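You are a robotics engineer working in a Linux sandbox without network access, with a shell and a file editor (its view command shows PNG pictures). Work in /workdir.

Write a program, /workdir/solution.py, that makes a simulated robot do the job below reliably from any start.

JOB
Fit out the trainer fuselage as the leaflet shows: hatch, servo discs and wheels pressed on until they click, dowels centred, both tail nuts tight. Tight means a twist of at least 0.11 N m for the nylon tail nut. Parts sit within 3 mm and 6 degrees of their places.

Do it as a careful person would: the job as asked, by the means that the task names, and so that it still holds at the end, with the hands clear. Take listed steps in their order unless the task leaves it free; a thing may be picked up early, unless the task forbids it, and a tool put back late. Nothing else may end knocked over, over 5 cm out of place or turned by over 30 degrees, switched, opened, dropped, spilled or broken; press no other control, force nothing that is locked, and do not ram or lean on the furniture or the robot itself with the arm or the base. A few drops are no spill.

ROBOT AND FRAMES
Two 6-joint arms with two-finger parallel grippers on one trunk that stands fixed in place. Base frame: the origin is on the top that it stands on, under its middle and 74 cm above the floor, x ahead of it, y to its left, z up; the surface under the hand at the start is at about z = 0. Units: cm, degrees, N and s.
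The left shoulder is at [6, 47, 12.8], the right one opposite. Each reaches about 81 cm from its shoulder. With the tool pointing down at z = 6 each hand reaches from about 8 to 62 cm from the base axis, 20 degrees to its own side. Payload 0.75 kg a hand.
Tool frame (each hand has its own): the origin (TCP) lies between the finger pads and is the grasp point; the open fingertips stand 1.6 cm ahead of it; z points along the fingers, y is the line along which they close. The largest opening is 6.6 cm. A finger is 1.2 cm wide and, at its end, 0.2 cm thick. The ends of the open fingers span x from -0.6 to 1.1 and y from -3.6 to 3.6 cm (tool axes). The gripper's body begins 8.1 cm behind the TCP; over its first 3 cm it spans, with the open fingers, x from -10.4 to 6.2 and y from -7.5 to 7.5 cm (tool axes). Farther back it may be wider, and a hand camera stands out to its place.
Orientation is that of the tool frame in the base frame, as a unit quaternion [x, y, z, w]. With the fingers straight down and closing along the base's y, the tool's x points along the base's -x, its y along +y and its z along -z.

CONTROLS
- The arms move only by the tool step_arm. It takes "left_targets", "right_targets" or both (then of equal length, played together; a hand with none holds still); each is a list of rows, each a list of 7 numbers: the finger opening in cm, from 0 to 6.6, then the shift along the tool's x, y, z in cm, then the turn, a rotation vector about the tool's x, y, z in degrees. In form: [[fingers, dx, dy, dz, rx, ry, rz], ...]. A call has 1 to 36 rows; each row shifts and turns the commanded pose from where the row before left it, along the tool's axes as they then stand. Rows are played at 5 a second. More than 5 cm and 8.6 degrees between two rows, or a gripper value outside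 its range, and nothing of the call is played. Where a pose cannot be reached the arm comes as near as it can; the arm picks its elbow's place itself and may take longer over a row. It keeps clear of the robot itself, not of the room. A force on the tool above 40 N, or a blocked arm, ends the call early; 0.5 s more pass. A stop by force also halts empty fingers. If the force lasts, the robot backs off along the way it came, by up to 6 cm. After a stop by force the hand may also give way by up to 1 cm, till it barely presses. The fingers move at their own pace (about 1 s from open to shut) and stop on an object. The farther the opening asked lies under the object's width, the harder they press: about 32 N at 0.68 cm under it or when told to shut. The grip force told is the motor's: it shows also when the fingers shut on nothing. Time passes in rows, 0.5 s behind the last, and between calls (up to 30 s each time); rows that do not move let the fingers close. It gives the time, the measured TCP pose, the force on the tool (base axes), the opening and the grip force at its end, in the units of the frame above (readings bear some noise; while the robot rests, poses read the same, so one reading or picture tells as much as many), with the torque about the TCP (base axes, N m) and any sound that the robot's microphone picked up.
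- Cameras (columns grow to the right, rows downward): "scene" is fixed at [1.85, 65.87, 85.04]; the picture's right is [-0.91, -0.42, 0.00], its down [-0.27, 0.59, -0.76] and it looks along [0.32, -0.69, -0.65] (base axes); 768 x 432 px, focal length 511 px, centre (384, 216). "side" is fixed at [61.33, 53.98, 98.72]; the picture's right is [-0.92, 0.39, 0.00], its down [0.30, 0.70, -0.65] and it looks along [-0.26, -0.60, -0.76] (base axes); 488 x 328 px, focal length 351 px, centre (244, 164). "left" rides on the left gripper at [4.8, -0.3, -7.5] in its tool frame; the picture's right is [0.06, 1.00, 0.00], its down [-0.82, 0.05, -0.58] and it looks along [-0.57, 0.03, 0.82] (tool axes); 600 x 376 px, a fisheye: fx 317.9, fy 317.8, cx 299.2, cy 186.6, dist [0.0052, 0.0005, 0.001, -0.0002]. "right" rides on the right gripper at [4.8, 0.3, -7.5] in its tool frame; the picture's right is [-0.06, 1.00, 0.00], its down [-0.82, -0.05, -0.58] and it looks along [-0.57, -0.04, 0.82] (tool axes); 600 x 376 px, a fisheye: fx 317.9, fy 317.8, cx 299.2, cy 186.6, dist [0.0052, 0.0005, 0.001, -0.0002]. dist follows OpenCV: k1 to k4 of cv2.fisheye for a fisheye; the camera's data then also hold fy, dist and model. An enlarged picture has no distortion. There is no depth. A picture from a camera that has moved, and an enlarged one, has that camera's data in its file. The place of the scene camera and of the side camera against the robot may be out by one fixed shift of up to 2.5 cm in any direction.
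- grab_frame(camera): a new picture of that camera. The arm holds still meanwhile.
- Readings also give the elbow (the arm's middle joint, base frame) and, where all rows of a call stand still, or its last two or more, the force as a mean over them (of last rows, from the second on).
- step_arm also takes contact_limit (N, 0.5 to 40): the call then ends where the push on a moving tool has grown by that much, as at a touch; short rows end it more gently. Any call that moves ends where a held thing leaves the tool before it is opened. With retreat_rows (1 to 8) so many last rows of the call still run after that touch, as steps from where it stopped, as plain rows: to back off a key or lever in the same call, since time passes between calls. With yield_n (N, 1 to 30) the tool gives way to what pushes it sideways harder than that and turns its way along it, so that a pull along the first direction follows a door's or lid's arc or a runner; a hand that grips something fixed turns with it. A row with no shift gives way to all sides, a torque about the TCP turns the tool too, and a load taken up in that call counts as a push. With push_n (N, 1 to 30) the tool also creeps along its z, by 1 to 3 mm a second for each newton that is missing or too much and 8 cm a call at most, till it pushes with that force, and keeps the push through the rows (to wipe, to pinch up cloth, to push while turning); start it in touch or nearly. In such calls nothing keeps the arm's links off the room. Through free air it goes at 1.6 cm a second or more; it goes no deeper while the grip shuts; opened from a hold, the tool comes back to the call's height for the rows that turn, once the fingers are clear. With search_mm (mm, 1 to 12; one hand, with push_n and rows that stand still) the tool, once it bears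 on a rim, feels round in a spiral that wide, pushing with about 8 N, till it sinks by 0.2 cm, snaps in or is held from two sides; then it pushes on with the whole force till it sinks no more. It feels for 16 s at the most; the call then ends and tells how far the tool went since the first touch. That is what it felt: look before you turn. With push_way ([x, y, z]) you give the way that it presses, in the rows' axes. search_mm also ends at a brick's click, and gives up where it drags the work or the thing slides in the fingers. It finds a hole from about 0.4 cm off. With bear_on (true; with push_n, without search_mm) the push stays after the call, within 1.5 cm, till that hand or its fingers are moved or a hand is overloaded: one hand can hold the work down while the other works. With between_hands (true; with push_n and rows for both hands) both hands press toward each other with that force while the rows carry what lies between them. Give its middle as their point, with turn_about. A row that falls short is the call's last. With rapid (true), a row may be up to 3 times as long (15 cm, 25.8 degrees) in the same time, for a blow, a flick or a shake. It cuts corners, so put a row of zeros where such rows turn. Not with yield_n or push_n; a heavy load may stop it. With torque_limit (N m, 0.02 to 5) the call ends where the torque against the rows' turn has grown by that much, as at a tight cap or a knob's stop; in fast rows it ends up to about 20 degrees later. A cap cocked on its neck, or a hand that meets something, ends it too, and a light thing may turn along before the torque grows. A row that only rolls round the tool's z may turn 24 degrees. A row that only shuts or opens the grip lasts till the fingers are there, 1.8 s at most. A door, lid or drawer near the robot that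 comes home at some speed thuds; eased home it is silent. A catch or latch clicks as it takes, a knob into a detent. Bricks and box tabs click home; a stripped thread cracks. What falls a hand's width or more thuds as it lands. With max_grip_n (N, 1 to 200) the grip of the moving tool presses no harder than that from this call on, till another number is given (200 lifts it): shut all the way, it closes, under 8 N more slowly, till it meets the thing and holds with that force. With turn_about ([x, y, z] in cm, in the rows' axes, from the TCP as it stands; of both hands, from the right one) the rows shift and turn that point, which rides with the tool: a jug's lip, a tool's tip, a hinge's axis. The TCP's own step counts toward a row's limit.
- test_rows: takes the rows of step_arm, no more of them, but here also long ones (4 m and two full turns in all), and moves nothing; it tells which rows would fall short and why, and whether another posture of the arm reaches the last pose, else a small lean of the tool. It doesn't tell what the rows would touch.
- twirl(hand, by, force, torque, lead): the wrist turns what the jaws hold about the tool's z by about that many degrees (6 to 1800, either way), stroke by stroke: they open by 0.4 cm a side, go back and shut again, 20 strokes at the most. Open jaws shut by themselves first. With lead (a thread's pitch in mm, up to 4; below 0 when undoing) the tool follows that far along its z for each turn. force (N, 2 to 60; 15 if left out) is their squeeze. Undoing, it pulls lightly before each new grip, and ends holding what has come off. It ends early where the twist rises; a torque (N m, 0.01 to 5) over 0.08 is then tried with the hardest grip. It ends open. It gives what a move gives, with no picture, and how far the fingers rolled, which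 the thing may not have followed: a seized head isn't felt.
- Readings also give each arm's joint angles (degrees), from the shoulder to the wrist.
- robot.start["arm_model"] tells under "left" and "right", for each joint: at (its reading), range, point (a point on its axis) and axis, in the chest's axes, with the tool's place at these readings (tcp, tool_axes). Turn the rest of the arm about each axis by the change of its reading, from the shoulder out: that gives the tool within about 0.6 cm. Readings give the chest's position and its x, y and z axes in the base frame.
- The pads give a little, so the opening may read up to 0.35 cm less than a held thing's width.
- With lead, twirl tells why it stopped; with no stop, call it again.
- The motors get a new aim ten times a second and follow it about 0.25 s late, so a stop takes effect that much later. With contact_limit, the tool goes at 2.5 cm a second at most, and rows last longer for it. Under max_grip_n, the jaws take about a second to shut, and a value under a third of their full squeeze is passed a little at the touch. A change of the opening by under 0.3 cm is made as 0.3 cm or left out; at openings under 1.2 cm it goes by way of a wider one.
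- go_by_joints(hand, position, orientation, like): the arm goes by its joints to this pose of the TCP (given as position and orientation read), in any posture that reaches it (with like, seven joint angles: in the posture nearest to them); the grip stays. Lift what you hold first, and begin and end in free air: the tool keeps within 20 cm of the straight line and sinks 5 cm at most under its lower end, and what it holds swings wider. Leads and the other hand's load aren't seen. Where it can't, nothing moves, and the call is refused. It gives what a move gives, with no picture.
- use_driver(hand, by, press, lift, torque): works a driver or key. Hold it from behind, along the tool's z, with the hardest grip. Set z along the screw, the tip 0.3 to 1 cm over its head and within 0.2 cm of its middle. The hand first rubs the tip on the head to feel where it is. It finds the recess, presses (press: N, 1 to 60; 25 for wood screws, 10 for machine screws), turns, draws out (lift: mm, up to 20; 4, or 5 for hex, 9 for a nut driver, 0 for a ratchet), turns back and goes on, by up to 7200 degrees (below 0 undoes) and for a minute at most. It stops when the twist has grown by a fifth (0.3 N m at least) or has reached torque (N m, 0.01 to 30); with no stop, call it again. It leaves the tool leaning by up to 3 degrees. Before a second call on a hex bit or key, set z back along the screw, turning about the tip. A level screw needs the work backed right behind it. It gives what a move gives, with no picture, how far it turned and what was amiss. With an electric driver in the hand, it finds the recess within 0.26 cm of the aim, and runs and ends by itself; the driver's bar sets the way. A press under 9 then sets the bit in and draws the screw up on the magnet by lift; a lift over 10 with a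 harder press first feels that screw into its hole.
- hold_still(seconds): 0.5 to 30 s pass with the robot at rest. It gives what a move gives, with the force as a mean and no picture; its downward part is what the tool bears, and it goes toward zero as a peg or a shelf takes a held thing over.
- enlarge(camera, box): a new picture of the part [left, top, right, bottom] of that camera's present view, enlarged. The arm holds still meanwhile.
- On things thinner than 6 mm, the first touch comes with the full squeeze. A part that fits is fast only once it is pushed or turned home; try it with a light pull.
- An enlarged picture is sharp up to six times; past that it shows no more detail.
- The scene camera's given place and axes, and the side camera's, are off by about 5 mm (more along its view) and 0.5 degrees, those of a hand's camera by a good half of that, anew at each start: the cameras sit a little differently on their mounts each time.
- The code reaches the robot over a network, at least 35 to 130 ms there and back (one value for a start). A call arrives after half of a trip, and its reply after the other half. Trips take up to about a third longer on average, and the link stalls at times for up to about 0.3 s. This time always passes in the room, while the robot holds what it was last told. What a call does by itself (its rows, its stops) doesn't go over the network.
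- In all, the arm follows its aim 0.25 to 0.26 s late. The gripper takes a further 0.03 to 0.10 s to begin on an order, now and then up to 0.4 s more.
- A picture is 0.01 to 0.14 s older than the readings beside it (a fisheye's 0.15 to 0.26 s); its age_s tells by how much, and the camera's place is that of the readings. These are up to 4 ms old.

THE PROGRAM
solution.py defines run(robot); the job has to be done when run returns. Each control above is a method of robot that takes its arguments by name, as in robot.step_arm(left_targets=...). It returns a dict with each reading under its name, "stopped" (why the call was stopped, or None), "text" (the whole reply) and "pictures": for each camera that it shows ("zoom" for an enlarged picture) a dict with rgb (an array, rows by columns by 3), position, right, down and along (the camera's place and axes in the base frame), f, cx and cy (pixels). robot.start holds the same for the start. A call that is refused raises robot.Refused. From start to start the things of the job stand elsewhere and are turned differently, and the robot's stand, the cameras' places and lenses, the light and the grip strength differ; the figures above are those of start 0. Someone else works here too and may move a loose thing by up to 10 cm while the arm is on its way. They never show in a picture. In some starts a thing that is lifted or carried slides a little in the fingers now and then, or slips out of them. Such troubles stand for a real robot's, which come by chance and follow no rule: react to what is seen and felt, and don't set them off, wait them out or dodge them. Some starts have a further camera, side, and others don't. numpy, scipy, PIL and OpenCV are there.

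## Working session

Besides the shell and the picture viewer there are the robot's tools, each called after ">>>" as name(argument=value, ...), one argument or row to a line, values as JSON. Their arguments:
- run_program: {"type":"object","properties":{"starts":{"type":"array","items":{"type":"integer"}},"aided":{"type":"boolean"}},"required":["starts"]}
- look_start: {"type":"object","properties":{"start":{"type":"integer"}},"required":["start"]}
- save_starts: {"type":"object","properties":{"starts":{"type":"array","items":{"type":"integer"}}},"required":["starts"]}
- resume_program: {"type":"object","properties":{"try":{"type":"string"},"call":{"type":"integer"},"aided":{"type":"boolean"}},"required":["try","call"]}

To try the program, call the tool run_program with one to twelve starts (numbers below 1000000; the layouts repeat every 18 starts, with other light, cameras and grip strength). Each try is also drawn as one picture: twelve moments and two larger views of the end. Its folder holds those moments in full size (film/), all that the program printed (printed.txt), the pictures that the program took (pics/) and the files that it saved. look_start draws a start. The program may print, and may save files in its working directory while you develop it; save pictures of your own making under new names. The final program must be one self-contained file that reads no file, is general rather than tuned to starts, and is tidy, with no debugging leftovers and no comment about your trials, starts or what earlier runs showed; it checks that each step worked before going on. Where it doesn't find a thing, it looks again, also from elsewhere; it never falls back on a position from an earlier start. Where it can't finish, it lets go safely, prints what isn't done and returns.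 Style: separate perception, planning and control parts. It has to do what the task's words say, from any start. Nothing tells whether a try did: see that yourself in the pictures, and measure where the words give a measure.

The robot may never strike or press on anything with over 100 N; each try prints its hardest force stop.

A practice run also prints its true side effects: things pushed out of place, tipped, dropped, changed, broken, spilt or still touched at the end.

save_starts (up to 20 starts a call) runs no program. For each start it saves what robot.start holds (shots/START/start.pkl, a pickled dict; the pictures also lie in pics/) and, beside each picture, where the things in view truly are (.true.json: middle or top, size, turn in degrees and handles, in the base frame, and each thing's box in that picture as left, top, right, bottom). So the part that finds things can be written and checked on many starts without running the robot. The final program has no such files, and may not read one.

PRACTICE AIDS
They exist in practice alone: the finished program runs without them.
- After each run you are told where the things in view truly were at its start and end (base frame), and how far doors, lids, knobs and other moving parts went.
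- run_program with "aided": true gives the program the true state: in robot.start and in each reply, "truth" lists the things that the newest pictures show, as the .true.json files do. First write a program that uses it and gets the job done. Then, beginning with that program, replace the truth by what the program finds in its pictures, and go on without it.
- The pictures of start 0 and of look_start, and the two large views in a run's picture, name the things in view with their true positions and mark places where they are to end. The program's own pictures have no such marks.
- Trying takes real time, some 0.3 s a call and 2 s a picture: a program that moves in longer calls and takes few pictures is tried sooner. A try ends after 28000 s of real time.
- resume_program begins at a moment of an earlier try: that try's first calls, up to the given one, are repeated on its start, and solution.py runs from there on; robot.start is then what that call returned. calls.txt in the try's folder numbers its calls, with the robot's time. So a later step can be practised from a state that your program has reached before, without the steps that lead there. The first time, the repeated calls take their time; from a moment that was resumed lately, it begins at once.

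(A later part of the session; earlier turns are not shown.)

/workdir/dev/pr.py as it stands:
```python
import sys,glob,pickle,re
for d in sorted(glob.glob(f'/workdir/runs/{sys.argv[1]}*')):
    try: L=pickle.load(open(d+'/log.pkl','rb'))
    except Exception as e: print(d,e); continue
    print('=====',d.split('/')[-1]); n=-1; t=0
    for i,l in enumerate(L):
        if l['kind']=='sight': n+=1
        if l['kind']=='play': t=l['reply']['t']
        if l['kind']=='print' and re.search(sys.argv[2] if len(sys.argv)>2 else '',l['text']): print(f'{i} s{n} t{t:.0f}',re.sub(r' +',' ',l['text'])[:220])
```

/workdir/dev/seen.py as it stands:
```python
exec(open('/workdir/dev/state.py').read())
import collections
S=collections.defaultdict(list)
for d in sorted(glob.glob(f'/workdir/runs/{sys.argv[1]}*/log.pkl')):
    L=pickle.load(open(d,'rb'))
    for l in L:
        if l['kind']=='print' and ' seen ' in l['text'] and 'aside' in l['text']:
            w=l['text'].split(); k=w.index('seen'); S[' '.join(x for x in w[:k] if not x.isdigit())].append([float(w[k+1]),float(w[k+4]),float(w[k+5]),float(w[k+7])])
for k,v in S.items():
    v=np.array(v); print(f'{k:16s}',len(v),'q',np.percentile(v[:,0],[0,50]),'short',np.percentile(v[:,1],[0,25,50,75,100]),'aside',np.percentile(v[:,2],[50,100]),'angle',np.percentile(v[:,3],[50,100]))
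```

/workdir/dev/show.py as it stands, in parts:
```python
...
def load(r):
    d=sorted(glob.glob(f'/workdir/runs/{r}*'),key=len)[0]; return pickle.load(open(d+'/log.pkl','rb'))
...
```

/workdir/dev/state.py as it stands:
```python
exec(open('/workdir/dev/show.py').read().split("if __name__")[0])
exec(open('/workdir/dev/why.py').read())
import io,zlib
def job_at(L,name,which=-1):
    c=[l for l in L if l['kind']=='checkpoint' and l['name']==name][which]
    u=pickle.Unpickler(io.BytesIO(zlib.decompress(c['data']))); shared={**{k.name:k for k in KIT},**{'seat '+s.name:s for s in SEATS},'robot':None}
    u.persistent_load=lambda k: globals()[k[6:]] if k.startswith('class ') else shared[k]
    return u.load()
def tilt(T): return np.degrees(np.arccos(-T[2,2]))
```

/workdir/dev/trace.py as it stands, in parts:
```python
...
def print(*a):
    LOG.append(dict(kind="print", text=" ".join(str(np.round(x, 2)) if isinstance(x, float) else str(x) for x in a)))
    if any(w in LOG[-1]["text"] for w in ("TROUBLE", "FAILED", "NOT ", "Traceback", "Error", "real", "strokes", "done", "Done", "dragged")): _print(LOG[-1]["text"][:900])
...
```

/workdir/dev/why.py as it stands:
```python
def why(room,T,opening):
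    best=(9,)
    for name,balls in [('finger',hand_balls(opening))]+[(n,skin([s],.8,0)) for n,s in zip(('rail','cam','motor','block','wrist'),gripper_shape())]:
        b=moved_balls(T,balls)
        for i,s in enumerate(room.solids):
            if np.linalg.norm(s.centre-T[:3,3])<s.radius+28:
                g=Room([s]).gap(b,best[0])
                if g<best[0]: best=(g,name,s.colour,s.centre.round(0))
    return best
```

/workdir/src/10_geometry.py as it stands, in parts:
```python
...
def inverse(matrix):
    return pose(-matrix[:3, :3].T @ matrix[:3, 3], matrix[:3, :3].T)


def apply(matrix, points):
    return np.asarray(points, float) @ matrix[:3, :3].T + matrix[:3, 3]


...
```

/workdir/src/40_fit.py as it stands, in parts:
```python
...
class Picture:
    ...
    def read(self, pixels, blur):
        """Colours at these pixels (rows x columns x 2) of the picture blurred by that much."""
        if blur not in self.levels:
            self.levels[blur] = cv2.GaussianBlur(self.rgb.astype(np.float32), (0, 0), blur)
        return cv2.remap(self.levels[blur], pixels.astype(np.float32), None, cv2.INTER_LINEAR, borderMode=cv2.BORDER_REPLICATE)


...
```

```bash
cd /workdir && cat > /tmp/a.py <<'EOF'
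exec(open('/workdir/dev/state.py').read())
for d in sorted(glob.glob('/workdir/runs/03[14]_*')):
    L=pickle.load(open(d+'/log.pkl','rb'))
    out=[]
    for l in L:
        if l['kind']=='fit' and l['name']=='fuselage' and l['sight']<4:
            dd=inverse(l['guess'])@l['pose']; c=inverse(l['guess'])[:3,:]@[0,0,12,1]
            out.append(f"q{l['quality']:.2f} s{l['surprise']:.1f} {np.round(apply(dd,c)-c,1)}")
    print(d[-11:],*out)
EOF
python /tmp/a.py
```

```text
031_start19 q0.73 s1.0 [ 0.  -0.7 -0.2] q0.83 s1.7 [-0.  -0.8 -0. ] q0.75 s3.7 [ 1.   0.3 -0. ] q0.78 s2.0 [-0.2 -0.1 -0.1]
031_start20 q0.75 s1.6 [-1.3  0.2  0.2] q0.72 s2.5 [-0.  -0.4 -0.1] q0.74 s2.2 [-0.3  0.1 -0. ] q0.74 s2.8 [0.3 0.3 0.1]
031_start21 q0.75 s0.6 [-0.3 -0.2  0.1] q0.79 s1.9 [-0.1  0.4 -0.1] q0.71 s2.9 [-0.4 -0.7 -0.2] q0.73 s2.5 [0.1 0.2 0.1]
031_start22 q0.76 s1.3 [-0.9  0.3  0.1] q0.84 s3.3 [ 0.3 -1.3 -0.1] q0.66 s2.1 [ 0.   0.4 -0.1] q0.71 s1.4 [0.1 0.1 0. ]
031_start23 q0.78 s1.0 [-0.9  0.4  0.2] q0.85 s3.4 [ 0.1 -1.1 -0. ] q0.73 s1.9 [ 0.8 -0.3 -0.5] q0.79 s0.9 [-0.  0.  0.]
031_start24 q0.73 s2.7 [ 2.3  0.8 -0.5] q0.81 s1.1 [ 0.1 -0.4  0.1] q0.75 s1.2 [-0.3 -0.1 -0.2] q0.76 s1.1 [0.  0.1 0. ]
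031_start25 q0.71 s1.3 [ 0.8 -0.9 -0.2] q0.79 s1.7 [ 0.  -0.1 -0.1] q0.75 s0.8 [ 0.1  0.4 -0.1] q0.78 s1.3 [ 0.1  0.1 -0. ]
031_start26 q0.75 s2.4 [-4.2 -0.  -0.1] q0.79 s2.8 [-0.  -0.4 -0.2] q0.74 s2.7 [ 0.5 -1.1 -0.5] q0.76 s2.3 [-0.1  0.1 -0. ]
031_start27 q0.70 s1.1 [-0.1  0.3  0.1] q0.77 s2.4 [-0.2  0.5 -0.1] q0.64 s5.1 [-1.   0.7  1.1] q0.74 s3.4 [ 0.2 -0.2 -0.1]
031_start28 q0.79 s2.4 [ 1.6 -0.1 -0.6] q0.84 s3.5 [-0.1  1.   0.1] q0.69 s1.4 [-0.4 -0.3 -0.4] q0.76 s1.8 [ 0.1 -0.   0. ]
031_start29 q0.74 s1.3 [ 0.9 -0.5 -0.3] q0.79 s1.2 [-0.   0.4 -0.1] q0.76 s0.6 [-0.2  0.2  0.2] q0.80 s1.6 [-0.  -0.  -0.1]
031_start30 q0.71 s2.1 [ 1.7  0.6 -0.2] q0.77 s2.4 [-0.2  0.8  0. ] q0.77 s3.5 [-1.3 -1.   0.1] q0.79 s2.0 [-0.   0.1  0.1]
034_start19 q0.74 s1.5 [ 0.2 -1.3 -0.2] q0.84 s1.1 [-0.  -0.3 -0. ] q0.76 s3.6 [ 0.8 -0.1 -0.1] q0.78 s2.0 [-0.3 -0.1 -0.1]
034_start31 q0.82 s2.1 [ 1.  -1.5 -0.3] q0.85 s2.2 [-0.1  0.8 -0. ] q0.72 s1.9 [ 0.2  0.9 -0. ] q0.77 s1.6 [ 0.  -0.1  0. ]
034_start32 q0.78 s2.3 [-1.9  1.7  0.5] q0.80 s3.0 [-0.3  0.6 -0. ] q0.68 s2.1 [-0.8 -1.7  0.4] q0.73 s1.9 [-0.1  0.1  0. ]
034_start33 q0.71 s0.9 [-0.4 -0.6 -0.1] q0.76 s2.2 [-0.1  0.4 -0.1] q0.73 s1.3 [ 0.4  0.4 -0.2] q0.80 s1.4 [ 0.   0.1 -0.1]
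034_start34 q0.65 s3.0 [-4.5 -0.4  0.1] q0.23 s3.2 [-0.3 -0.4 -0.1] q0.29 s2.7 [-0.1  0.3 -0.1] q0.27 s3.0 [ 0.   0.5 -0.2]
034_start35 q0.71 s1.8 [ 1.   1.  -0.2] q0.78 s1.3 [ 0.1 -0.6  0. ] q0.68 s2.0 [ 0.3 -0.6 -0.6] q0.77 s1.4 [-0. -0.  0.]
034_start36 q0.77 s2.1 [-0.4 -1.7 -0.2] q0.80 s2.7 [-0.2  1.3 -0.1] q0.71 s1.1 [ 0.5 -0.1 -0.6] q0.71 s1.0 [-0.  -0.1  0. ]
034_start37 q0.77 s0.9 [-0.2 -0.4 -0.2] q0.84 s1.2 [-0.  -0.7 -0. ] q0.62 s3.3 [ 0.8  0.2 -0.1] q0.68 s1.5 [-0.1 -0.1 -0.1]
034_start38 q0.75 s1.6 [-1.2  0.1  0.2] q0.83 s2.4 [ 0.2 -1.  -0. ] q0.70 s1.6 [ 0.   0.1 -0. ] q0.71 s1.7 [0.2 0.2 0. ]
034_start39 q0.77 s0.6 [-0.5 -0.3  0.1] q0.82 s1.8 [-0.1  0.4 -0.1] q0.75 s2.9 [-0.4 -0.5 -0.2] q0.76 s2.7 [0.1 0.2 0.1]
034_start40 q0.76 s0.6 [0.5 0.2 0.2] q0.84 s2.5 [ 0.1 -1.1 -0.1] q0.70 s2.1 [-0.2  0.3 -0. ] q0.75 s1.8 [0.1 0.2 0. ]
034_start41 q0.77 s0.8 [-0.3  0.4  0.1] q0.83 s3.3 [ 0.2 -1.3  0. ] q0.66 s1.9 [ 0.9 -0.1 -0.5] q0.76 s1.2 [ 0.  -0.1 -0. ]
```

```bash
cd /workdir && cat > /tmp/a.py <<'EOF'
exec(open('/workdir/dev/state.py').read())
for r in ('034_start34','031_start26','034_start31'):
    L=load(r)
    S=[l for l in L if l['kind']=='sight']
    for s in S[:4]: print(r,s['state'][:3],s['state'][27:33],s['state'][33:39], np.sqrt(np.diag(s['covariance']))[:3])
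    print(ORIGIN[int(r[-2:])%18])
EOF
python /tmp/a.py; ls runs/034_start34 runs/034_start34/pics | head -30
```

```text
034_start34 [37.76 17.27 89.88] [0. 0. 0. 0. 0. 0.] [0. 0. 0. 0. 0. 0.] [1.5 1.5 2. ]
034_start34 [36.84 17.94 94.36] [ 0.53  0.18  0.06 -0.97 -0.57 -0.74] [ 0.14  0.02 -0.29  0.01  0.   -0.  ] [0.95 0.4  1.29]
034_start34 [36.84 17.93 94.36] [ 0.53  0.18  0.06 -0.95 -0.56 -0.72] [ 0.14  0.02 -0.29  0.01  0.   -0.  ] [0.95 0.4  1.29]
034_start34 [36.84 17.94 94.35] [ 0.53  0.18  0.06 -0.91 -0.57 -0.72] [ 0.14  0.02 -0.29  0.01  0.   -0.  ] [0.95 0.4  1.29]
(39, 17.5)
031_start26 [40.7  15.36 88.53] [0. 0. 0. 0. 0. 0.] [0. 0. 0. 0. 0. 0.] [1.5 1.5 2. ]
031_start26 [39.34 18.02 89.52] [ 0.38  0.13  0.03  0.64 -1.12  0.03] [-0.21  0.11  0.6   0.    0.   -0.  ] [0.95 0.42 1.28]
031_start26 [38.66 18.02 90.71] [-0.09  0.16 -0.16  1.42 -0.94 -1.5 ] [-0.21  0.11  0.6   0.    0.   -0.  ] [0.8  0.38 0.74]
031_start26 [39.76 17.45 89.73] [-0.88  0.16 -0.17  1.32 -0.92 -1.36] [-0.21  0.11  0.6   0.    0.   -0.  ] [0.26 0.16 0.28]
(39, 17.5)
034_start31 [37.87 18.71 88.34] [0. 0. 0. 0. 0. 0.] [0. 0. 0. 0. 0. 0.] [1.5 1.5 2. ]
034_start31 [39.34 17.09 91.65] [ 0.18  0.    0.02 -1.82 -2.16 -1.18] [ 0.08 -0.23  0.42  0.    0.    0.  ] [0.85 0.42 1.37]
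034_start31 [39.99 17.09 90.01] [ 0.65 -0.03 -0.   -2.52 -2.31  0.65] [ 0.09 -0.23  0.43  0.    0.    0.  ] [0.69 0.4  0.64]
034_start31 [39.13 17.51 90.78] [ 1.37 -0.01 -0.01 -2.49 -2.32  0.63] [ 0.09 -0.23  0.43  0.    0.    0.  ] [0.24 0.17 0.26]
(39, 17.5)
runs/034_start34:
calls.txt
film
film.png
log.pkl
pics
printed.txt
solution.py

runs/034_start34/pics:
000_left.json
000_left.png
000_right.json
000_right.png
000_scene.json
000_scene.png
000_side.json
000_side.png
006_zoom.json
006_zoom.png
009_zoom.json
009_zoom.png
011_zoom.json
011_zoom.png
013_zoom.json
013_zoom.png
```

```bash
cd /workdir && python dev/pr.py 034_start32 'pack|held' | tail -12 | cut -c1-200; python dev/show.py 034_start32 | grep -n "== battery" ; python dev/show.py 034_start32 | awk '/== battery/{f=1} f' | grep -v homed | tail -32 | cut -c1-200
```

```text
127 s20 t147 held 0.91 [ 0. 0. -0. 0.01 -0.01 0. ]
163 s22 t183 battery pack grip miss [ 0.23 -0.05 0.12] width -0.08 tilt 37.89 right 32.9
168 s23 t185 held 0.84 [-0.08 -0.01 0.05 0.06 0.13 0.2 ]
173 s24 t191 held 0.72 [ 0.01 -0. -0.01 -0.47 0.59 0.31]
189 s25 t191 held 0.58 [-0.04 0.02 0.05 0.5 0.15 0.13]
198 s26 t191 held 0.63 [ 0.03 0.01 0.02 0.34 -0.77 -0.36]
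202 s26 t191 battery pack try 0 miss [ 0.15 0.01 -0.07]
218 s27 t203 held 0.56 [ 0.06 0. -0. 0.04 -0.81 -0.57]
223 s27 t209 battery pack short -0.04 
229 s28 t212 battery pack seen 0.68 short, aside -0.23 0.41 angle 0.17
230 s28 t212 battery pack NOT SEATED
231 s28 t212 Stopped at the battery pack: no grip reaches both the part and its place. Not done: battery pack, receiver, servo 1, servo 2, servo 3, servo disc 1, servo disc 2, servo disc 3, front dowe
125:146 == battery pack call 79
200 t198.7 send cmd [63.42 39.44 50.86] aim [63.1  40.29 50.77] err [ 0.1   0.24  0.05 -0.05  0.15  0.19] +++--+ bias [ 0.03  0.32 -0.27] tip [-16.01   0.11  13.72]
201 t199.5 send cmd [63.42 39.47 51.54] aim [63.1  40.32 51.48] err [ 0.2   0.3  -0.56 -0.32  0.25 -0.34] +++--+ bias [ 0.03  0.32 -0.24] tip [-15.84   0.05  13.69]
202 >> battery pack try 0 miss [ 0.15  0.01 -0.07]
203 t200.3 send cmd [63.42 39.51 52.23] aim [63.1  40.36 52.17] err [ 0.27 -0.01 -0.54 -0.69  0.09 -0.37] +++--+ bias [ 0.03  0.32 -0.24] tip [-15.8   -0.    13.69]
204 t203.1 r wiggle/wiggle/push n11  tip [-16.09  -0.16  13.66] lag [-0.12  0.65 -0.25 -0.37  0.01  0.1 ] +++--+ F [-0.3 -2.8  3.2] o2.92  
205 t203.9 send cmd [63.42 39.53 52.48] aim [63.1  40.38 52.42] err [-0.13 -0.11 -0.1  -0.45 -0.25 -0.01] +++--+ bias [ 0.03  0.32 -0.24] tip [-16.03  -0.26  13.36]
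206 >> wiggled [-0.02 -0.3  -0.4 ]
208   fit s27 battery pack q0.56 n131 s0.6 d [-0.    0.03 -0.03] [-0.81  0.38  0.42]
209   fit s27 battery pack q0.56 n130 s0.3 d [-0.01  0.03 -0.03] [-0.85  0.38  0.4 ]
210   fit s27 battery pack q0.56 n129 s7.5 d [-0.01  0.2  -0.02] [ 7.49  0.14 -0.18]
211   fit s27 battery pack q0.55 n130 s5.5 d [-0.01  0.15 -0.02] [ 5.53  0.14 -0.21]
212   fit s27 battery pack q0.57 n128 s3.7 d [-0.01  0.1  -0.02] [ 3.7   0.05 -0.2 ]
213   fit s27 battery pack q0.56 n131 s1.9 d [-0.    0.05 -0.01] [ 1.86  0.03 -0.02]
214   fit s27 battery pack q0.56 n130 s1.9 d [-0.01 -0.04  0.01] [-1.94  0.04 -0.24]
215   fit s27 battery pack q0.57 n129 s3.7 d [-0.01 -0.09  0.03] [-3.73  0.03 -0.34]
216   fit s27 battery pack q0.57 n130 s5.7 d [-0.   -0.14  0.04] [-5.67 -0.04 -0.08]
217   fit s27 battery pack q0.56 n129 s7.5 d [-0.01 -0.17  0.06] [-7.47  0.01 -0.36]
218 >> held 0.56 [ 0.06  0.   -0.    0.04 -0.81 -0.57]
219   fit s27 fuselage q0.82 n418 s2.3 d [-0.02 -0.05  0.02] [-0.09 -0.1  -0.09]
220 t206.2 r advance/stroke/follow n5  tip [-16.02  -0.22  12.29] lag [-0.45  0.47  0.16  0.24 -0.03 -0.35] +++--+ F [2.8 2.6 2.6] o2.92  
221 t208.9 r wiggle/wiggle/push n11  tip [-16.04  -0.23  11.95] lag [-0.27  0.39  0.47 -0.07 -0.93  0.04] +++--+ F [2.8 1.7 2.3] o2.92  
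222 >> stuck 1.36 -0.05 -0.04
223 >> battery pack short -0.04 
224 t209.9 r carry_out/carry_out/set_fingers n1  tip [-16.26  -0.11  11.86] lag [-0.26  0.32  0.63  0.07 -0.4   0.13] +++--+ F [0.3 1.7 4.2] o3.72  
225 t211.8 r back_off/trace/follow n6  tip [-16.23   2.61  15.51] lag [-0.25  2.4   0.5   0.41  0.4  -0.12] +--++- F [ 0.2 -0.1 -3.7] o3.72  
227   fit s28 fuselage q0.87 n464 s2.7 d [-0.03 -0.02  0.1 ] [-0.03  0.05 -0.  ]
228   fit s28 battery pack q0.68 n87 s1.4 d [ 0.   -0.2  -0.19] [ 0.01  0.34 -0.46]
229 >> battery pack seen 0.68 short, aside -0.23 0.41 angle 0.17
230 >> battery pack NOT SEATED
231 >> Stopped at the battery pack: no grip reaches both the part and its place. Not done: battery pack, receiver, servo 1, servo 2, servo 3, servo disc 1, servo disc 2, servo disc 3, front dowel, rea
232 t220.7 r go/travel/follow n28  tip [-59.36  17.38  27.78] lag [-0.26  0.74 -0.11 -0.01  0.34 -0.01] +-++-- F [3.7 0.8 3.1] o3.72  
233 >> real 457 cpu 70
```

```bash
cd /workdir && python dev/show.py 034_start32 p 25 26 27 28; python dev/seen.py 03[14]
```

```text
tank             23 q [0.7  0.82] short [-0.04 -0.01  0.    0.03  0.05] aside [0.07 0.13] angle [0.68 1.3 ]
hatch            23 q [0.74 0.9 ] short [0.   0.04 0.05 0.08 0.13] aside [0.04 0.09] angle [0.27 1.31]
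battery pack     23 q [0.68 0.9 ] short [-0.24 -0.2  -0.15 -0.11 -0.02] aside [0.07 0.41] angle [2.01 4.59]
receiver         22 q [0.79 0.84] short [0.05 0.08 0.09 0.11 0.19] aside [0.04 0.11] angle [0.85 2.75]
servo            66 q [0.74 0.91] short [-0.06 -0.03 -0.01  0.02  0.09] aside [0.05 0.12] angle [0.56 2.01]
servo disc       66 q [0.72 0.83] short [-0.12 -0.02  0.04  0.07  0.18] aside [0.06 0.2 ] angle [2.   6.55]
front dowel      76 q [0.32 0.51] short [-0.35 -0.17 -0.11  0.03  0.54] aside [0.03 0.06] angle [0.39 0.88]
rear dowel       63 q [0.37 0.59] short [-0.49 -0.21 -0.02  0.13  0.3 ] aside [0.02 0.06] angle [0.24 0.8 ]
tailplane        19 q [0.84 0.95] short [0.03 0.14 0.14 0.16 0.2 ] aside [0.08 0.12] angle [0.27 0.5 ]
spot             34 q [0.63 0.93] short [-0.3  -0.09 -0.01  0.09  0.94] aside [0.11 0.68] angle [0.45 5.05]
fin              25 q [0.63 0.73] short [0.07 0.17 0.2  0.23 0.41] aside [0.08 0.24] angle [0.43 0.89]
left tail nut    19 q [0.77 0.92] short [0.12 0.26 0.32 0.38 0.52] aside [0.09 0.2 ] angle [0.97 2.56]
right tail nut   18 q [0.78 0.91] short [0.14 0.2  0.24 0.3  0.37] aside [0.06 0.1 ] angle [1.28 2.48]
right wheel      18 q [0.79 0.87] short [0.09 0.1  0.1  0.11 0.13] aside [0.06 0.1 ] angle [1.67 4.65]
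left wheel       18 q [0.9  0.92] short [0.06 0.08 0.09 0.1  0.12] aside [0.05 0.09] angle [1.16 2.47]
```

View /workdir/v/a.png

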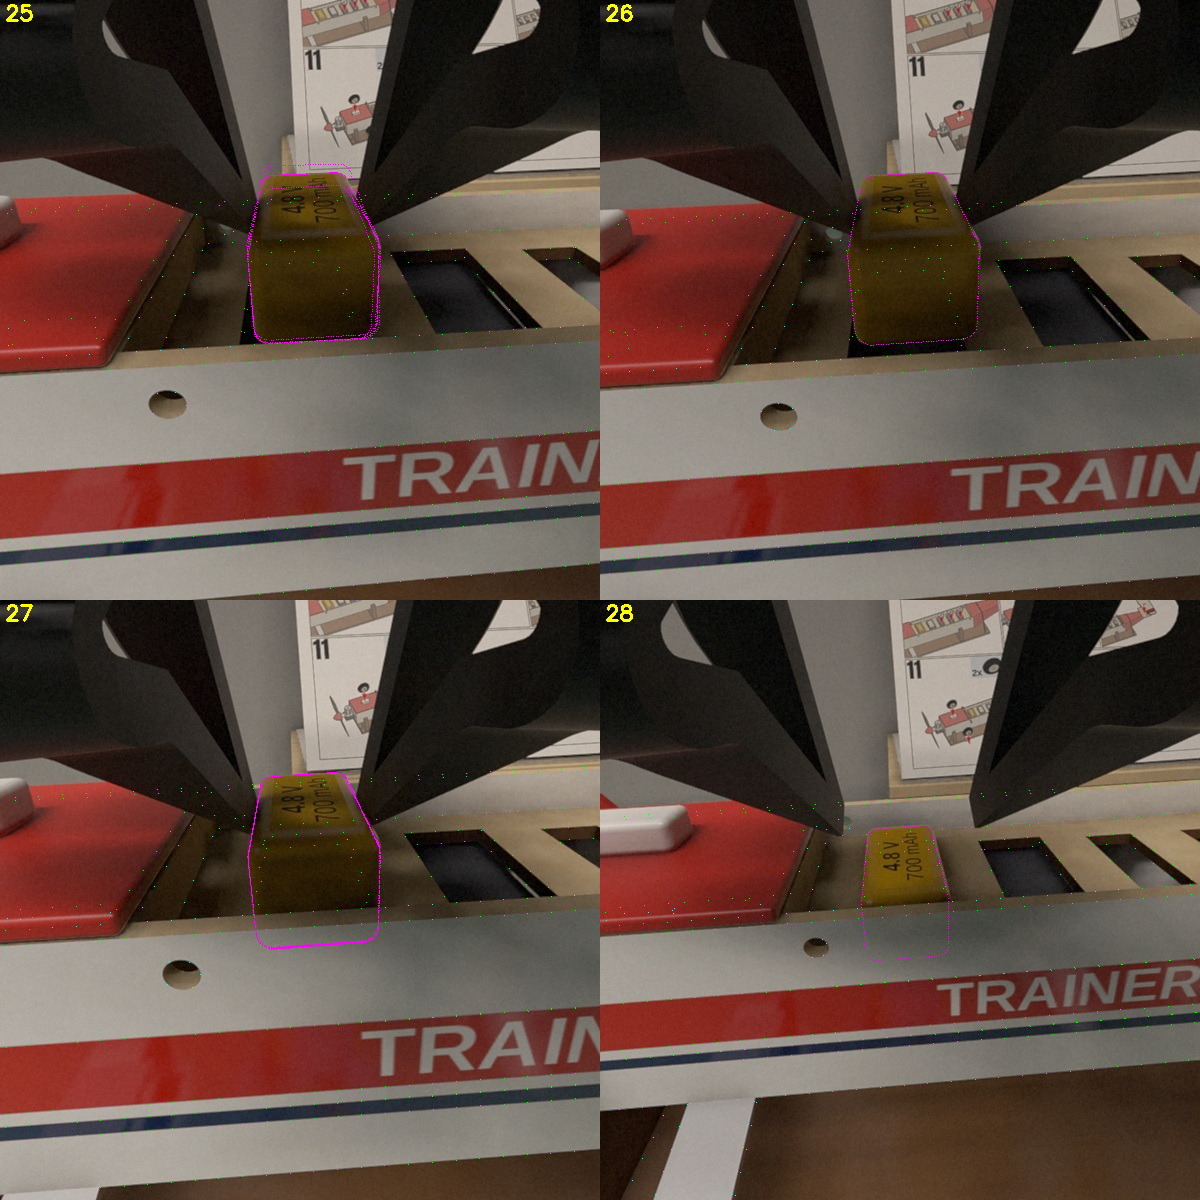

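```bash
cd /workdir && python dev/pr.py 034 'dowel seen|dowel short|dowel TROU|dowel NOT' | cut -c1-130 | sed 's/short, aside/sa/; s/ dowel//'
```

```text
===== 034_start19
712 s81 t534 front short -0.04
722 s82 t536 front seen 0.47 sa -0.17 0.03 angle 0.31
731 s83 t539 front seen 0.42 sa -0.2 0.05 angle 0.32
732 s83 t539 front NOT SEATED
741 s84 t542 front seen 0.55 sa -0.16 0.02 angle 0.38
756 s84 t548 front short -0.0
766 s85 t552 front seen 0.65 sa -0.04 0.01 angle 0.19
775 s86 t555 front seen 0.41 sa -0.04 0.05 angle 0.46
838 s92 t592 rear short 0.0
848 s93 t595 rear seen 0.52 sa -0.22 0.02 angle 0.22
857 s94 t600 rear seen 0.72 sa -0.4 0.03 angle 0.31
858 s94 t600 rear NOT SEATED
867 s95 t605 rear seen 0.63 sa -0.47 0.04 angle 0.3
886 s95 t613 rear short 0.03
896 s96 t618 rear seen 0.53 sa 0.17 0.01 angle 0.06
905 s97 t622 rear seen 0.73 sa 0.13 0.03 angle 0.12
===== 034_start31
713 s80 t528 front short 0.05
723 s81 t531 front seen 0.61 sa -0.03 0.0 angle 0.47
732 s82 t535 front seen 0.56 sa -0.14 0.06 angle 0.49
797 s88 t583 rear short 0.04
807 s89 t587 rear seen 0.5 sa -0.02 0.04 angle 0.66
816 s90 t590 rear seen 0.7 sa -0.28 0.01 angle 0.25
817 s90 t590 rear NOT SEATED
826 s91 t596 rear seen 0.71 sa -0.34 0.04 angle 0.06
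847 s91 t604 rear short 0.1
857 s92 t610 rear seen 0.53 sa 0.19 0.02 angle 0.27
866 s93 t614 rear seen 0.71 sa 0.14 0.01 angle 0.26
867 s93 t614 rear NOT SEATED
876 s94 t617 rear seen 0.55 sa 0.23 0.02 angle 0.27
898 s94 t624 rear short 0.05
908 s95 t631 rear seen 0.46 sa 0.05 0.01 angle 0.22
917 s96 t634 rear seen 0.71 sa -0.06 0.01 angle 0.25
===== 034_start32
===== 034_start33
708 s77 t509 front short -0.06
718 s78 t516 front seen 0.57 sa -0.15 0.03 angle 0.38
727 s79 t519 front seen 0.32 sa -0.14 0.05 angle 0.5
735 s80 t519 front seen 0.34 sa -0.14 0.04 angle 0.44
744 s81 t522 front seen 0.34 sa -0.13 0.04 angle 0.71
745 s81 t522 front TROUBLE it is not where it was put at [-13.4 -0.12 12.1 ] from [-13.2 14.72 1.89]
753 s82 t522 front seen 0.36 sa -0.14 0.01 angle 0.4
762 s83 t524 front seen 0.32 sa -0.16 0.04 angle 0.47
770 s84 t524 front seen 0.33 sa -0.13 0.04 angle 0.47
779 s85 t527 front seen 0.35 sa -0.12 0.03 angle 0.69
785 s86 t530 front NOT SEATED
1110 s119 t709 front TROUBLE it does not find the far hole at [-10.02 13.42 1.91] from [-10.02 13.42 1.91]
1122 s120 t731 front NOT SEATED
===== 034_start34
===== 034_start35
750 s83 t540 front short 0.02
760 s84 t542 front seen 0.58 sa -0.16 0.02 angle 0.44
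769 s85 t546 front seen 0.34 sa -0.2 0.04 angle 0.32
777 s86 t546 front seen 0.34 sa -0.21 0.05 angle 0.38
786 s87 t548 front seen 0.35 sa -0.17 0.03 angle 0.63
787 s87 t548 front TROUBLE it is not where it was put at [-13.4 0.04 12.1 ] from [-16.35 17.88 1.86]
795 s88 t548 front seen 0.32 sa -0.16 0.01 angle 0.32
804 s89 t551 front seen 0.36 sa -0.2 0.04 angle 0.4
812 s90 t551 front seen 0.35 sa -0.2 0.03 angle 0.39
821 s91 t553 front seen 0.34 sa -0.19 0.03 angle 0.63
831 s93 t569 front NOT SEATED
1014 s116 t674 front TROUBLE it does not find the far hole at [-13.31 17.45 1.97] from [-13.31 17.45 1.97]
1041 s119 t701 front NOT SEATED
1116 s126 t744 front short -0.05
1126 s127 t747 front seen 0.41 sa -0.19 0.01 angle 0.03
1135 s128 t751 front seen 0.35 sa -0.35 0.02 angle 0.32
1143 s129 t751 front seen 0.35 sa -0.34 0.02 angle 0.37
1152 s130 t753 front seen 0.34 sa -0.33 0.04 angle 0.54
1153 s130 t753 front TROUBLE it is not where it was put at [-13.4 -0.05 12.1 ] from [-13.26 17.31 1.9 ]
1161 s131 t753 front seen 0.4 sa -0.31 0.01 angle 0.28
1170 s132 t756 front seen 0.35 sa -0.35 0.04 angle 0.41
1178 s133 t756 front seen 0.34 sa -0.33 0.01 angle 0.24
1187 s134 t758 front seen 0.35 sa -0.32 0.04 angle 0.47
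1197 s136 t774 front NOT SEATED
===== 034_start36
701 s79 t548 front short 0.01
711 s80 t552 front seen 0.66 sa 0.05 0.03 angle 0.47
720 s81 t556 front seen 0.42 sa -0.06 0.04 angle 0.28
781 s87 t593 rear short 0.02
791 s88 t596 rear seen 0.46 sa -0.2 0.01 angle 0.03
800 s89 t600 rear seen 0.68 sa -0.29 0.04 angle 0.08
801 s89 t600 rear NOT SEATED
810 s90 t606 rear seen 0.55 sa -0.21 0.02 angle 0.23
827 s90 t612 rear short 0.05
837 s91 t616 rear seen 0.52 sa 0.01 0.01 angle 0.03
846 s92 t621 rear seen 0.7 sa -0.07 0.03 angle 0.14
===== 034_start37
683 s77 t520 front short 0.02
693 s78 t522 front seen 0.59 sa -0.25 0.03 angle 0.4
702 s79 t526 front seen 0.44 sa -0.3 0.05 angle 0.37
703 s79 t526 front NOT SEATED
712 s80 t529 front seen 0.54 sa -0.26 0.03 angle 0.39
727 s80 t535 front short 0.04
737 s81 t539 front seen 0.55 sa 0.08 0.03 angle 0.63
746 s82 t542 front seen 0.43 sa -0.02 0.04 angle 0.21
830 s90 t586 rear short -0.05
840 s91 t591 rear seen 0.59 sa -0.38 0.02 angle 0.34
849 s92 t596 rear seen 0.72 sa -0.43 0.03 angle 0.05
850 s92 t596 rear NOT SEATED
859 s93 t601 rear seen 0.63 sa -0.49 0.04 angle 0.05
878 s93 t609 rear short 0.01
888 s94 t615 rear seen 0.61 sa 0.13 0.02 angle 0.07
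897 s95 t619 rear seen 0.73 sa 0.08 0.02 angle 0.08
===== 034_start38
669 s74 t492 front short 0.02
679 s75 t496 front seen 0.54 sa 0.01 0.01 angle 0.09
688 s76 t499 front seen 0.55 sa 0.01 0.04 angle 0.38
809 s90 t579 rear short 0.09
819 s91 t585 rear seen 0.74 sa 0.16 0.05 angle 0.36
828 s92 t590 rear seen 0.61 sa -0.09 0.06 angle 0.12
===== 034_start39
667 s76 t503 front short 0.05
677 s77 t506 front seen 0.44 sa -0.16 0.03 angle 0.5
686 s78 t509 front seen 0.58 sa -0.17 0.06 angle 0.43
687 s78 t509 front NOT SEATED
696 s79 t512 front seen 0.49 sa -0.13 0.01 angle 0.35
711 s79 t518 front short -0.04
721 s80 t521 front seen 0.56 sa -0.02 0.05 angle 0.88
730 s81 t525 front seen 0.61 sa -0.07 0.05 angle 0.43
800 s87 t567 rear short -0.07
810 s88 t573 rear seen 0.54 sa -0.15 0.02 angle 0.33
819 s89 t576 rear seen 0.68 sa -0.22 0.02 angle 0.52
820 s89 t576 rear NOT SEATED
829 s90 t582 rear seen 0.69 sa -0.27 0.01 angle 0.5
844 s90 t590 rear short 0.04
854 s91 t593 rear seen 0.68 sa 0.13 0.01 angle 0.15
863 s92 t597 rear seen 0.7 sa 0.1 0.03 angle 0.3
===== 034_start40
675 s78 t498 front short 0.04
685 s79 t502 front seen 0.52 sa -0.03 0.03 angle 0.42
694 s80 t505 front seen 0.46 sa -0.06 0.05 angle 0.32
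756 s86 t541 rear short -0.04
766 s87 t544 rear seen 0.56 sa -0.34 0.03 angle 0.12
775 s88 t550 rear seen 0.71 sa -0.35 0.04 angle 0.25
776 s88 t550 rear NOT SEATED
785 s89 t555 rear seen 0.53 sa -0.28 0.02 angle 0.31
802 s89 t561 rear short 0.04
812 s90 t565 rear seen 0.64 sa -0.07 0.03 angle 0.32
821 s91 t570 rear seen 0.71 sa -0.15 0.02 angle 0.08
822 s91 t570 rear NOT SEATED
831 s92 t576 rear seen 0.58 sa -0.05 0.03 angle 0.36
844 s92 t581 rear short -0.05
854 s93 t584 rear seen 0.54 sa -0.06 0.03 angle 0.46
863 s94 t589 rear seen 0.71 sa -0.17 0.02 angle 0.08
864 s94 t589 rear NOT SEATED
873 s95 t594 rear seen 0.57 sa -0.08 0.01 angle 0.39
888 s95 t600 rear short 0.04
898 s96 t604 rear seen 0.67 sa 0.06 0.03 angle 0.06
907 s97 t609 rear seen 0.7 sa 0.01 0.04 angle 0.01
===== 034_start41
699 s80 t529 front short 0.05
709 s81 t535 front seen 0.65 sa -0.12 0.01 angle 0.26
718 s82 t538 front seen 0.4 sa -0.17 0.03 angle 0.35
719 s82 t538 front NOT SEATED
728 s83 t542 front seen 0.58 sa -0.11 0.02 angle 0.39
743 s83 t547 front short -0.05
753 s84 t551 front seen 0.56 sa -0.07 0.03 angle 0.53
762 s85 t554 front seen 0.47 sa -0.1 0.04 angle 0.27
901 s97 t621 rear short 0.1
911 s98 t627 rear seen 0.37 sa -0.0 0.05 angle 0.8
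920 s99 t631 rear seen 0.7 sa -0.24 0.02 angle 0.24
921 s99 t631 rear NOT SEATED
930 s100 t637 rear seen 0.69 sa -0.32 0.03 angle 0.25
945 s100 t645 rear short 0.01
955 s101 t648 rear seen 0.6 sa 0.15 0.03 angle 0.19
964 s102 t652 rear seen 0.71 sa 0.11 0.03 angle 0.22
```

```bash
cd /workdir && python dev/show.py 034_start38 689 830 | grep -v "homed\|fit s" | cut -c1-175
```

```text
689 == rear dowel call 327
690 t505.4 l go/travel/follow n25  tip [29.36 11.8  27.99] lag [-0.05  0.51  0.2   0.02 -0.03  0.12] +-+-++ F [ 3.6 -1.1  2.7] o6.56  
691 t512.3 r go/travel/follow n30  tip [-13.21  20.79   4.55] lag [-0.24  0.66  0.57  0.31  0.37 -0.46] ++---+ F [-1.2 -8.4 -0.3] o2.23  
698 t513.5 send cmd [80.46 39.96 62.6 ] aim [80.69 40.45 62.74] err [ 0.01 -0.09  0.06 -0.22 -0.04  0.4 ] -+++-- bias [-0.11 -0.    0.09] tip [-13.07  20.8    3.82]
700 t514.3 send cmd [80.17 40.35 63.32] aim [80.41 40.78 63.49] err [-0.2   0.01 -0.06  0.14  0.04 -0.11] -++--+ bias [-0.1  -0.07  0.13] tip [-13.16  20.4    3.09]
702 t515.1 send cmd [80.08 40.64 63.98] aim [80.13 41.08 64.1 ] err [ 0.08  0.23 -0.35 -0.4   0.42  0.04] -++--+ bias [-0.29 -0.06  0.07] tip [-13.25  20.11   2.5 ]
704 t516.0 send cmd [79.94 40.73 64.67] aim [80.05 41.32 64.54] err [ 0.12  0.1   0.02 -0.07 -0.05  0.16] -++--+ bias [-0.23  0.1  -0.17] tip [-13.24  20.19   1.96]
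706 t516.8 send cmd [79.75 41.03 65.26] aim [79.93 41.69 65.14] err [ 0.11 -0.3   0.45  0.01 -0.44  0.04] -++--+ bias [-0.16  0.16 -0.16] tip [-13.28  20.11   1.47]
708 t518.0 r take/grasp/set_fingers n1  tip [-13.37  20.1    1.29] lag [ 0.24  0.66  0.12  0.28  0.3  -0.15] -++--+ F [-0.9 -3.9  2.1] o0.46  
709 >> dowel grip miss [-0.08  0.09 -0.12] width -0.14 tilt 10.0 right 28.1
710 t519.6 r carry_out/trace/follow n5  tip [-13.38  20.15   4.73] lag [ 0.18  2.06  1.1   0.06 -0.2   0.47] ---++- F [-0.1 -0.1 -2.6] o0.46  
714 >> held 0.75 [ 0.04 -0.02 -0.07  0.37  0.07 -0.27]
715 t525.2 r go/travel/follow n23  tip [-37.44  16.68  11.43] lag [-0.2   0.27  0.89  0.06  0.07 -0.19] ++---+ F [-2.1 -4.3 -1.1] o0.46  
719 >> held 0.76 [ 0.08  0.02 -0.17  0.42  0.64  0.21]
721 >> tip [ 0.   -0.   -0.12]
722 t526.3 send cmd [ 65.19 -10.2  120.56] aim [ 65.37  -8.91 120.47] err [-0.    0.08 -0.16  0.25  0.08 -0.23] --+--+ bias [-0.16  0.16 -0.16] tip [-37.62  16.37  11.31]
723 t527.1 send cmd [ 64.3   -8.92 119.37] aim [ 64.48  -8.52 120.06] err [ 0.19 -0.21  0.33 -0.   -0.41  0.21] -+-+-- bias [-0.16  0.21 -0.28] tip [-37.63  15.96  11.24]
724 t528.0 send cmd [ 63.33  -8.35 118.65] aim [ 63.69  -8.16 119.68] err [-0.1  -0.32  0.28 -0.14 -0.29 -0.09] -+-+-- bias [0.03 0.   0.05] tip [-37.72  15.35  11.32]
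728 >> held 0.78 [ 0.06 -0.   -0.11  0.19 -0.4  -0.04]
730 >> tip [ 0.   -0.   -0.03]
731 t529.1 send cmd [ 62.34  -7.68 118.13] aim [ 62.63  -7.72 119.36] err [ 0.27  0.2  -0.12 -0.46  0.1   0.31] -+-+-- bias [-0.05 -0.22  0.25] tip [-37.54  14.95  11.15]
732 t529.9 send cmd [ 61.53  -7.44 117.83] aim [ 61.95  -7.38 118.99] err [ 0.08  0.02 -0.03  0.11 -0.03 -0.11] -+-+-- bias [ 0.09 -0.12  0.19] tip [-37.52  14.64  11.17]
733 >> rear dowel try 0 miss [ 0.09 -0.09 -0.02]
734 t530.7 send cmd [ 60.85  -7.1  117.45] aim [ 61.28  -7.03 118.62] err [ 0.04  0.12 -0.13  0.01 -0.06  0.  ] -+-+-- bias [ 0.09 -0.12  0.19] tip [-37.49  14.15  11.18]
737 t532.3 r advance/stroke/follow n4  tip [-37.52  13.17  11.17] lag [ 0.45  0.2   1.04 -0.18  0.14  0.41] -+-+-- F [-3.3 -3.6 -0.6] o0.46  
738 t533.9 r advance/stroke/follow n5  tip [-37.5   11.59  11.14] lag [ 0.27  0.29  1.01 -0.01 -0.    0.16] -+-+-- F [-4.7 -4.5 -0.4] o0.46  
739 t535.5 r advance/stroke/follow n5  tip [-37.49  10.06  11.13] lag [0.25 0.32 0.97 0.2  0.11 0.04] -+-+-- F [-4.  -3.3 -0.9] o0.46  
740 t537.1 r advance/stroke/follow n5  tip [-37.46   8.49  11.11] lag [ 0.21  0.44  0.86  0.28  0.14 -0.04] -+-+-- F [-4.9 -4.4 -0.5] o0.46  
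741 t538.1 r advance/stroke/follow n2  tip [-37.49   8.05  11.13] lag [ 0.05  0.41  0.87  0.39  0.05 -0.24] -+-+-- F [-4.9 -4.2  0.7] o0.46  
745 >> thread 3.12 3.03 off [-0.05 -0.09  0.5 ]
746 t539.6 r thread/stroke/follow n3  tip [-37.56   8.14  11.41] lag [ 0.25  0.45  0.84 -0.14 -0.14  0.54] -+-++- F [-2.9 -4.6 -1.2] o0.46  
747 t541.8 r thread/stroke/follow n8  tip [-37.49   7.32  11.37] lag [ 1.15 -0.05  1.23  0.62  1.04  0.63] -+-++- F [-13.4  -9.3   4.1] o0.46  
751 >> thread 2.2 2.41 off [-0.06 -0.03  0.02]
752 t543.5 r thread/stroke/follow n4  tip [-37.59   8.28  11.42] lag [-0.37  1.36  0.13  0.36  0.14 -0.18] +-+--+ F [4.8 4.7 0.4] o0.46  
753 t545.7 r thread/stroke/follow n8  tip [-37.5    7.37  11.33] lag [ 1.25 -0.22  1.55  0.5   0.99  0.49] -+-+-- F [-15.  -11.1   4.8] o0.46  
757 >> thread 2.2 2.45 off [ 0.04  0.01 -0.03]
758 t547.3 r thread/stroke/follow n4  tip [-37.62   8.15  11.35] lag [-0.47  1.35  0.26  0.16 -0.16 -0.42] +-+--+ F [ 5.9  5.5 -0.3] o0.46  
759 t549.5 r thread/stroke/follow n8  tip [-37.51   7.35  11.23] lag [ 1.12 -0.11  1.56  0.7   0.98  0.28] -+-+-- F [-13.9  -9.3   3. ] o0.46  
763 >> thread 2.2 2.44 off [-0.02  0.02 -0.08]
764 t551.1 r thread/stroke/follow n4  tip [-37.58   8.25  11.23] lag [-0.22  1.43  0.31  0.05 -0.13  0.03] +-+--+ F [4.1 3.4 0.4] o0.46  
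765 t553.3 r thread/stroke/follow n8  tip [-37.52   7.3   11.14] lag [ 1.17 -0.2   1.82  0.48  0.56  0.47] -+-+-- F [-14.7 -10.8   4.3] o0.47  
769 >> thread 2.2 2.4 off [ 0.06 -0.03 -0.03]
770 t555.0 r thread/stroke/follow n4  tip [-37.5    8.21  11.16] lag [-0.27  1.56  0.22  0.12 -0.18 -0.18] +-+--+ F [ 5.7  3.4 -1.8] o0.47  
771 t557.1 r thread/stroke/follow n8  tip [-37.51   7.29  11.13] lag [ 1.28 -0.12  1.7   0.27  0.74  0.74] -+-+-- F [-13.3  -9.3   4.1] o0.47  
775 >> thread 2.2 2.39 off [0.01 0.01 0.04]
776 t558.8 r thread/stroke/follow n4  tip [-37.56   8.25  11.21] lag [-0.17  1.33  0.48 -0.12 -0.32  0.3 ] +-+--+ F [ 4.8  3.6 -0.1] o0.47  
777 t561.0 r thread/stroke/follow n8  tip [-37.47   7.27  11.13] lag [1.39 0.06 1.49 0.09 0.96 1.18] -+-+-- F [-13.7  -9.8   4.6] o0.48  
781 >> thread 2.2 2.38 off [0.01 0.02 0.02]
782 t562.6 r thread/stroke/follow n4  tip [-37.49   8.26  11.16] lag [-0.16  1.6   0.25  0.04 -0.14  0.05] +-+--+ F [ 4.6  4.2 -0.1] o0.47  
783 t564.8 r thread/stroke/follow n8  tip [-37.47   7.26  11.08] lag [ 1.33 -0.06  1.77  0.16  0.52  0.83] -+-+-- F [-12.5  -8.7   4.2] o0.48  
787 >> thread 2.2 2.37 off [ 0.01  0.02 -0.01]
788 t566.5 r thread/stroke/follow n4  tip [-37.51   8.25  11.09] lag [-0.29  1.69  0.25  0.23 -0.14 -0.2 ] +-+--+ F [ 4.6  3.6 -1.1] o0.47  
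789 t568.7 r thread/stroke/follow n8  tip [-37.42   7.21  10.96] lag [1.27 0.28 1.56 0.24 0.61 1.04] -+-+-- F [-11.1  -8.1   0. ] o0.48  
793 >> thread 2.2 2.31 off [-0.15 -0.01 -0.19]
794 t570.3 r thread/stroke/follow n4  tip [-37.53   8.3   10.97] lag [ 0.22  1.68  0.36 -0.53 -0.17  0.99] +-+--+ F [ 6.1  3.9 -0.4] o0.47  
795 t572.5 r thread/stroke/follow n8  tip [-37.49   6.6   10.93] lag [ 0.91  0.38  1.48 -0.52 -0.25  1.39] -+-+-- F [-5.5 -5.6 -0.4] o0.47  
796 t573.8 r advance/stroke/follow n3  tip [-37.53   6.18  10.99] lag [ 0.98  0.33  1.37 -0.55 -0.13  1.43] -+-++- F [-5.4 -4.6  1. ] o0.47  
797 t574.8 r advance/stroke/follow n2  tip [-37.53   6.15  11.  ] lag [ 0.94  0.36  1.31 -0.55 -0.09  1.51] -+-++- F [-5.4 -5.2  1.2] o0.47  
798 t576.4 r advance/stroke/follow n5  tip [-37.52   5.39  10.95] lag [ 1.13  0.3   1.37 -0.2   0.47  1.41] -+-++- F [-9.8 -7.4  2.3] o0.47  
799 t579.2 r wiggle/wiggle/push n11  tip [-37.54   5.01  11.02] lag [1.3  0.96 0.79 0.07 0.29 0.82] -+-++- F [-4.7 -1.6  0.3] o0.47  
800 >> stuck 1.28 -0.05 0.14
801 t580.0 send cmd [ 46.73   3.15 104.97] aim [ 47.16   3.3  106.15] err [ 0.1   0.21 -0.08  0.36  0.37  0.01] -+-++- bias [ 0.09 -0.12  0.19] tip [-37.54   5.    11.05]
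803 t580.8 send cmd [ 46.74   3.14 104.98] aim [ 47.17   3.29 106.16] err [ 0.07  0.22 -0.1   0.37  0.37 -0.03] -+-++- bias [ 0.09 -0.12  0.19] tip [-37.55   4.99  11.05]
805 t581.6 send cmd [ 46.75   3.13 104.99] aim [ 47.18   3.28 106.17] err [ 0.04  0.24 -0.15  0.37  0.4  -0.06] -+-++- bias [ 0.09 -0.12  0.19] tip [-37.55   4.97  11.06]
807 t582.4 send cmd [ 46.76   3.12 105.  ] aim [ 47.19   3.27 106.18] err [ 0.02  0.27 -0.18  0.38  0.4  -0.08] -+-++- bias [ 0.09 -0.12  0.19] tip [-37.55   4.96  11.06]
809 >> rear dowel short 0.09
810 t583.4 r carry_out/carry_out/set_fingers n1  tip [-37.56   4.82  11.11] lag [0.33 0.4  0.96 0.06 0.02 0.27] -+-++- F [-4.2 -1.5 -1.6] o1.28  
811 t585.0 r back_off/trace/follow n5  tip [-37.54   5.25  14.23] lag [-0.21  1.4   0.91 -0.23 -0.05  0.49] +--++- F [-0.2 -0.5 -3.3] o1.27  
819 >> rear dowel seen 0.74 short, aside 0.16 0.05 angle 0.36
820 t589.6 r go/travel/follow n18  tip [-34.64  -3.54  24.64] lag [ 0.36  0.55  0.76 -0.23  0.03  0.39] -+-++- F [-8.  -5.2 -5. ] o6.6  
828 >> rear dowel seen 0.61 short, aside -0.09 0.06 angle 0.12
829 == tailplane call 393
```

```bash
cd /workdir && python dev/show.py 034_start38 p 80 81 82 83 86 90
```

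```text
(no output)
```

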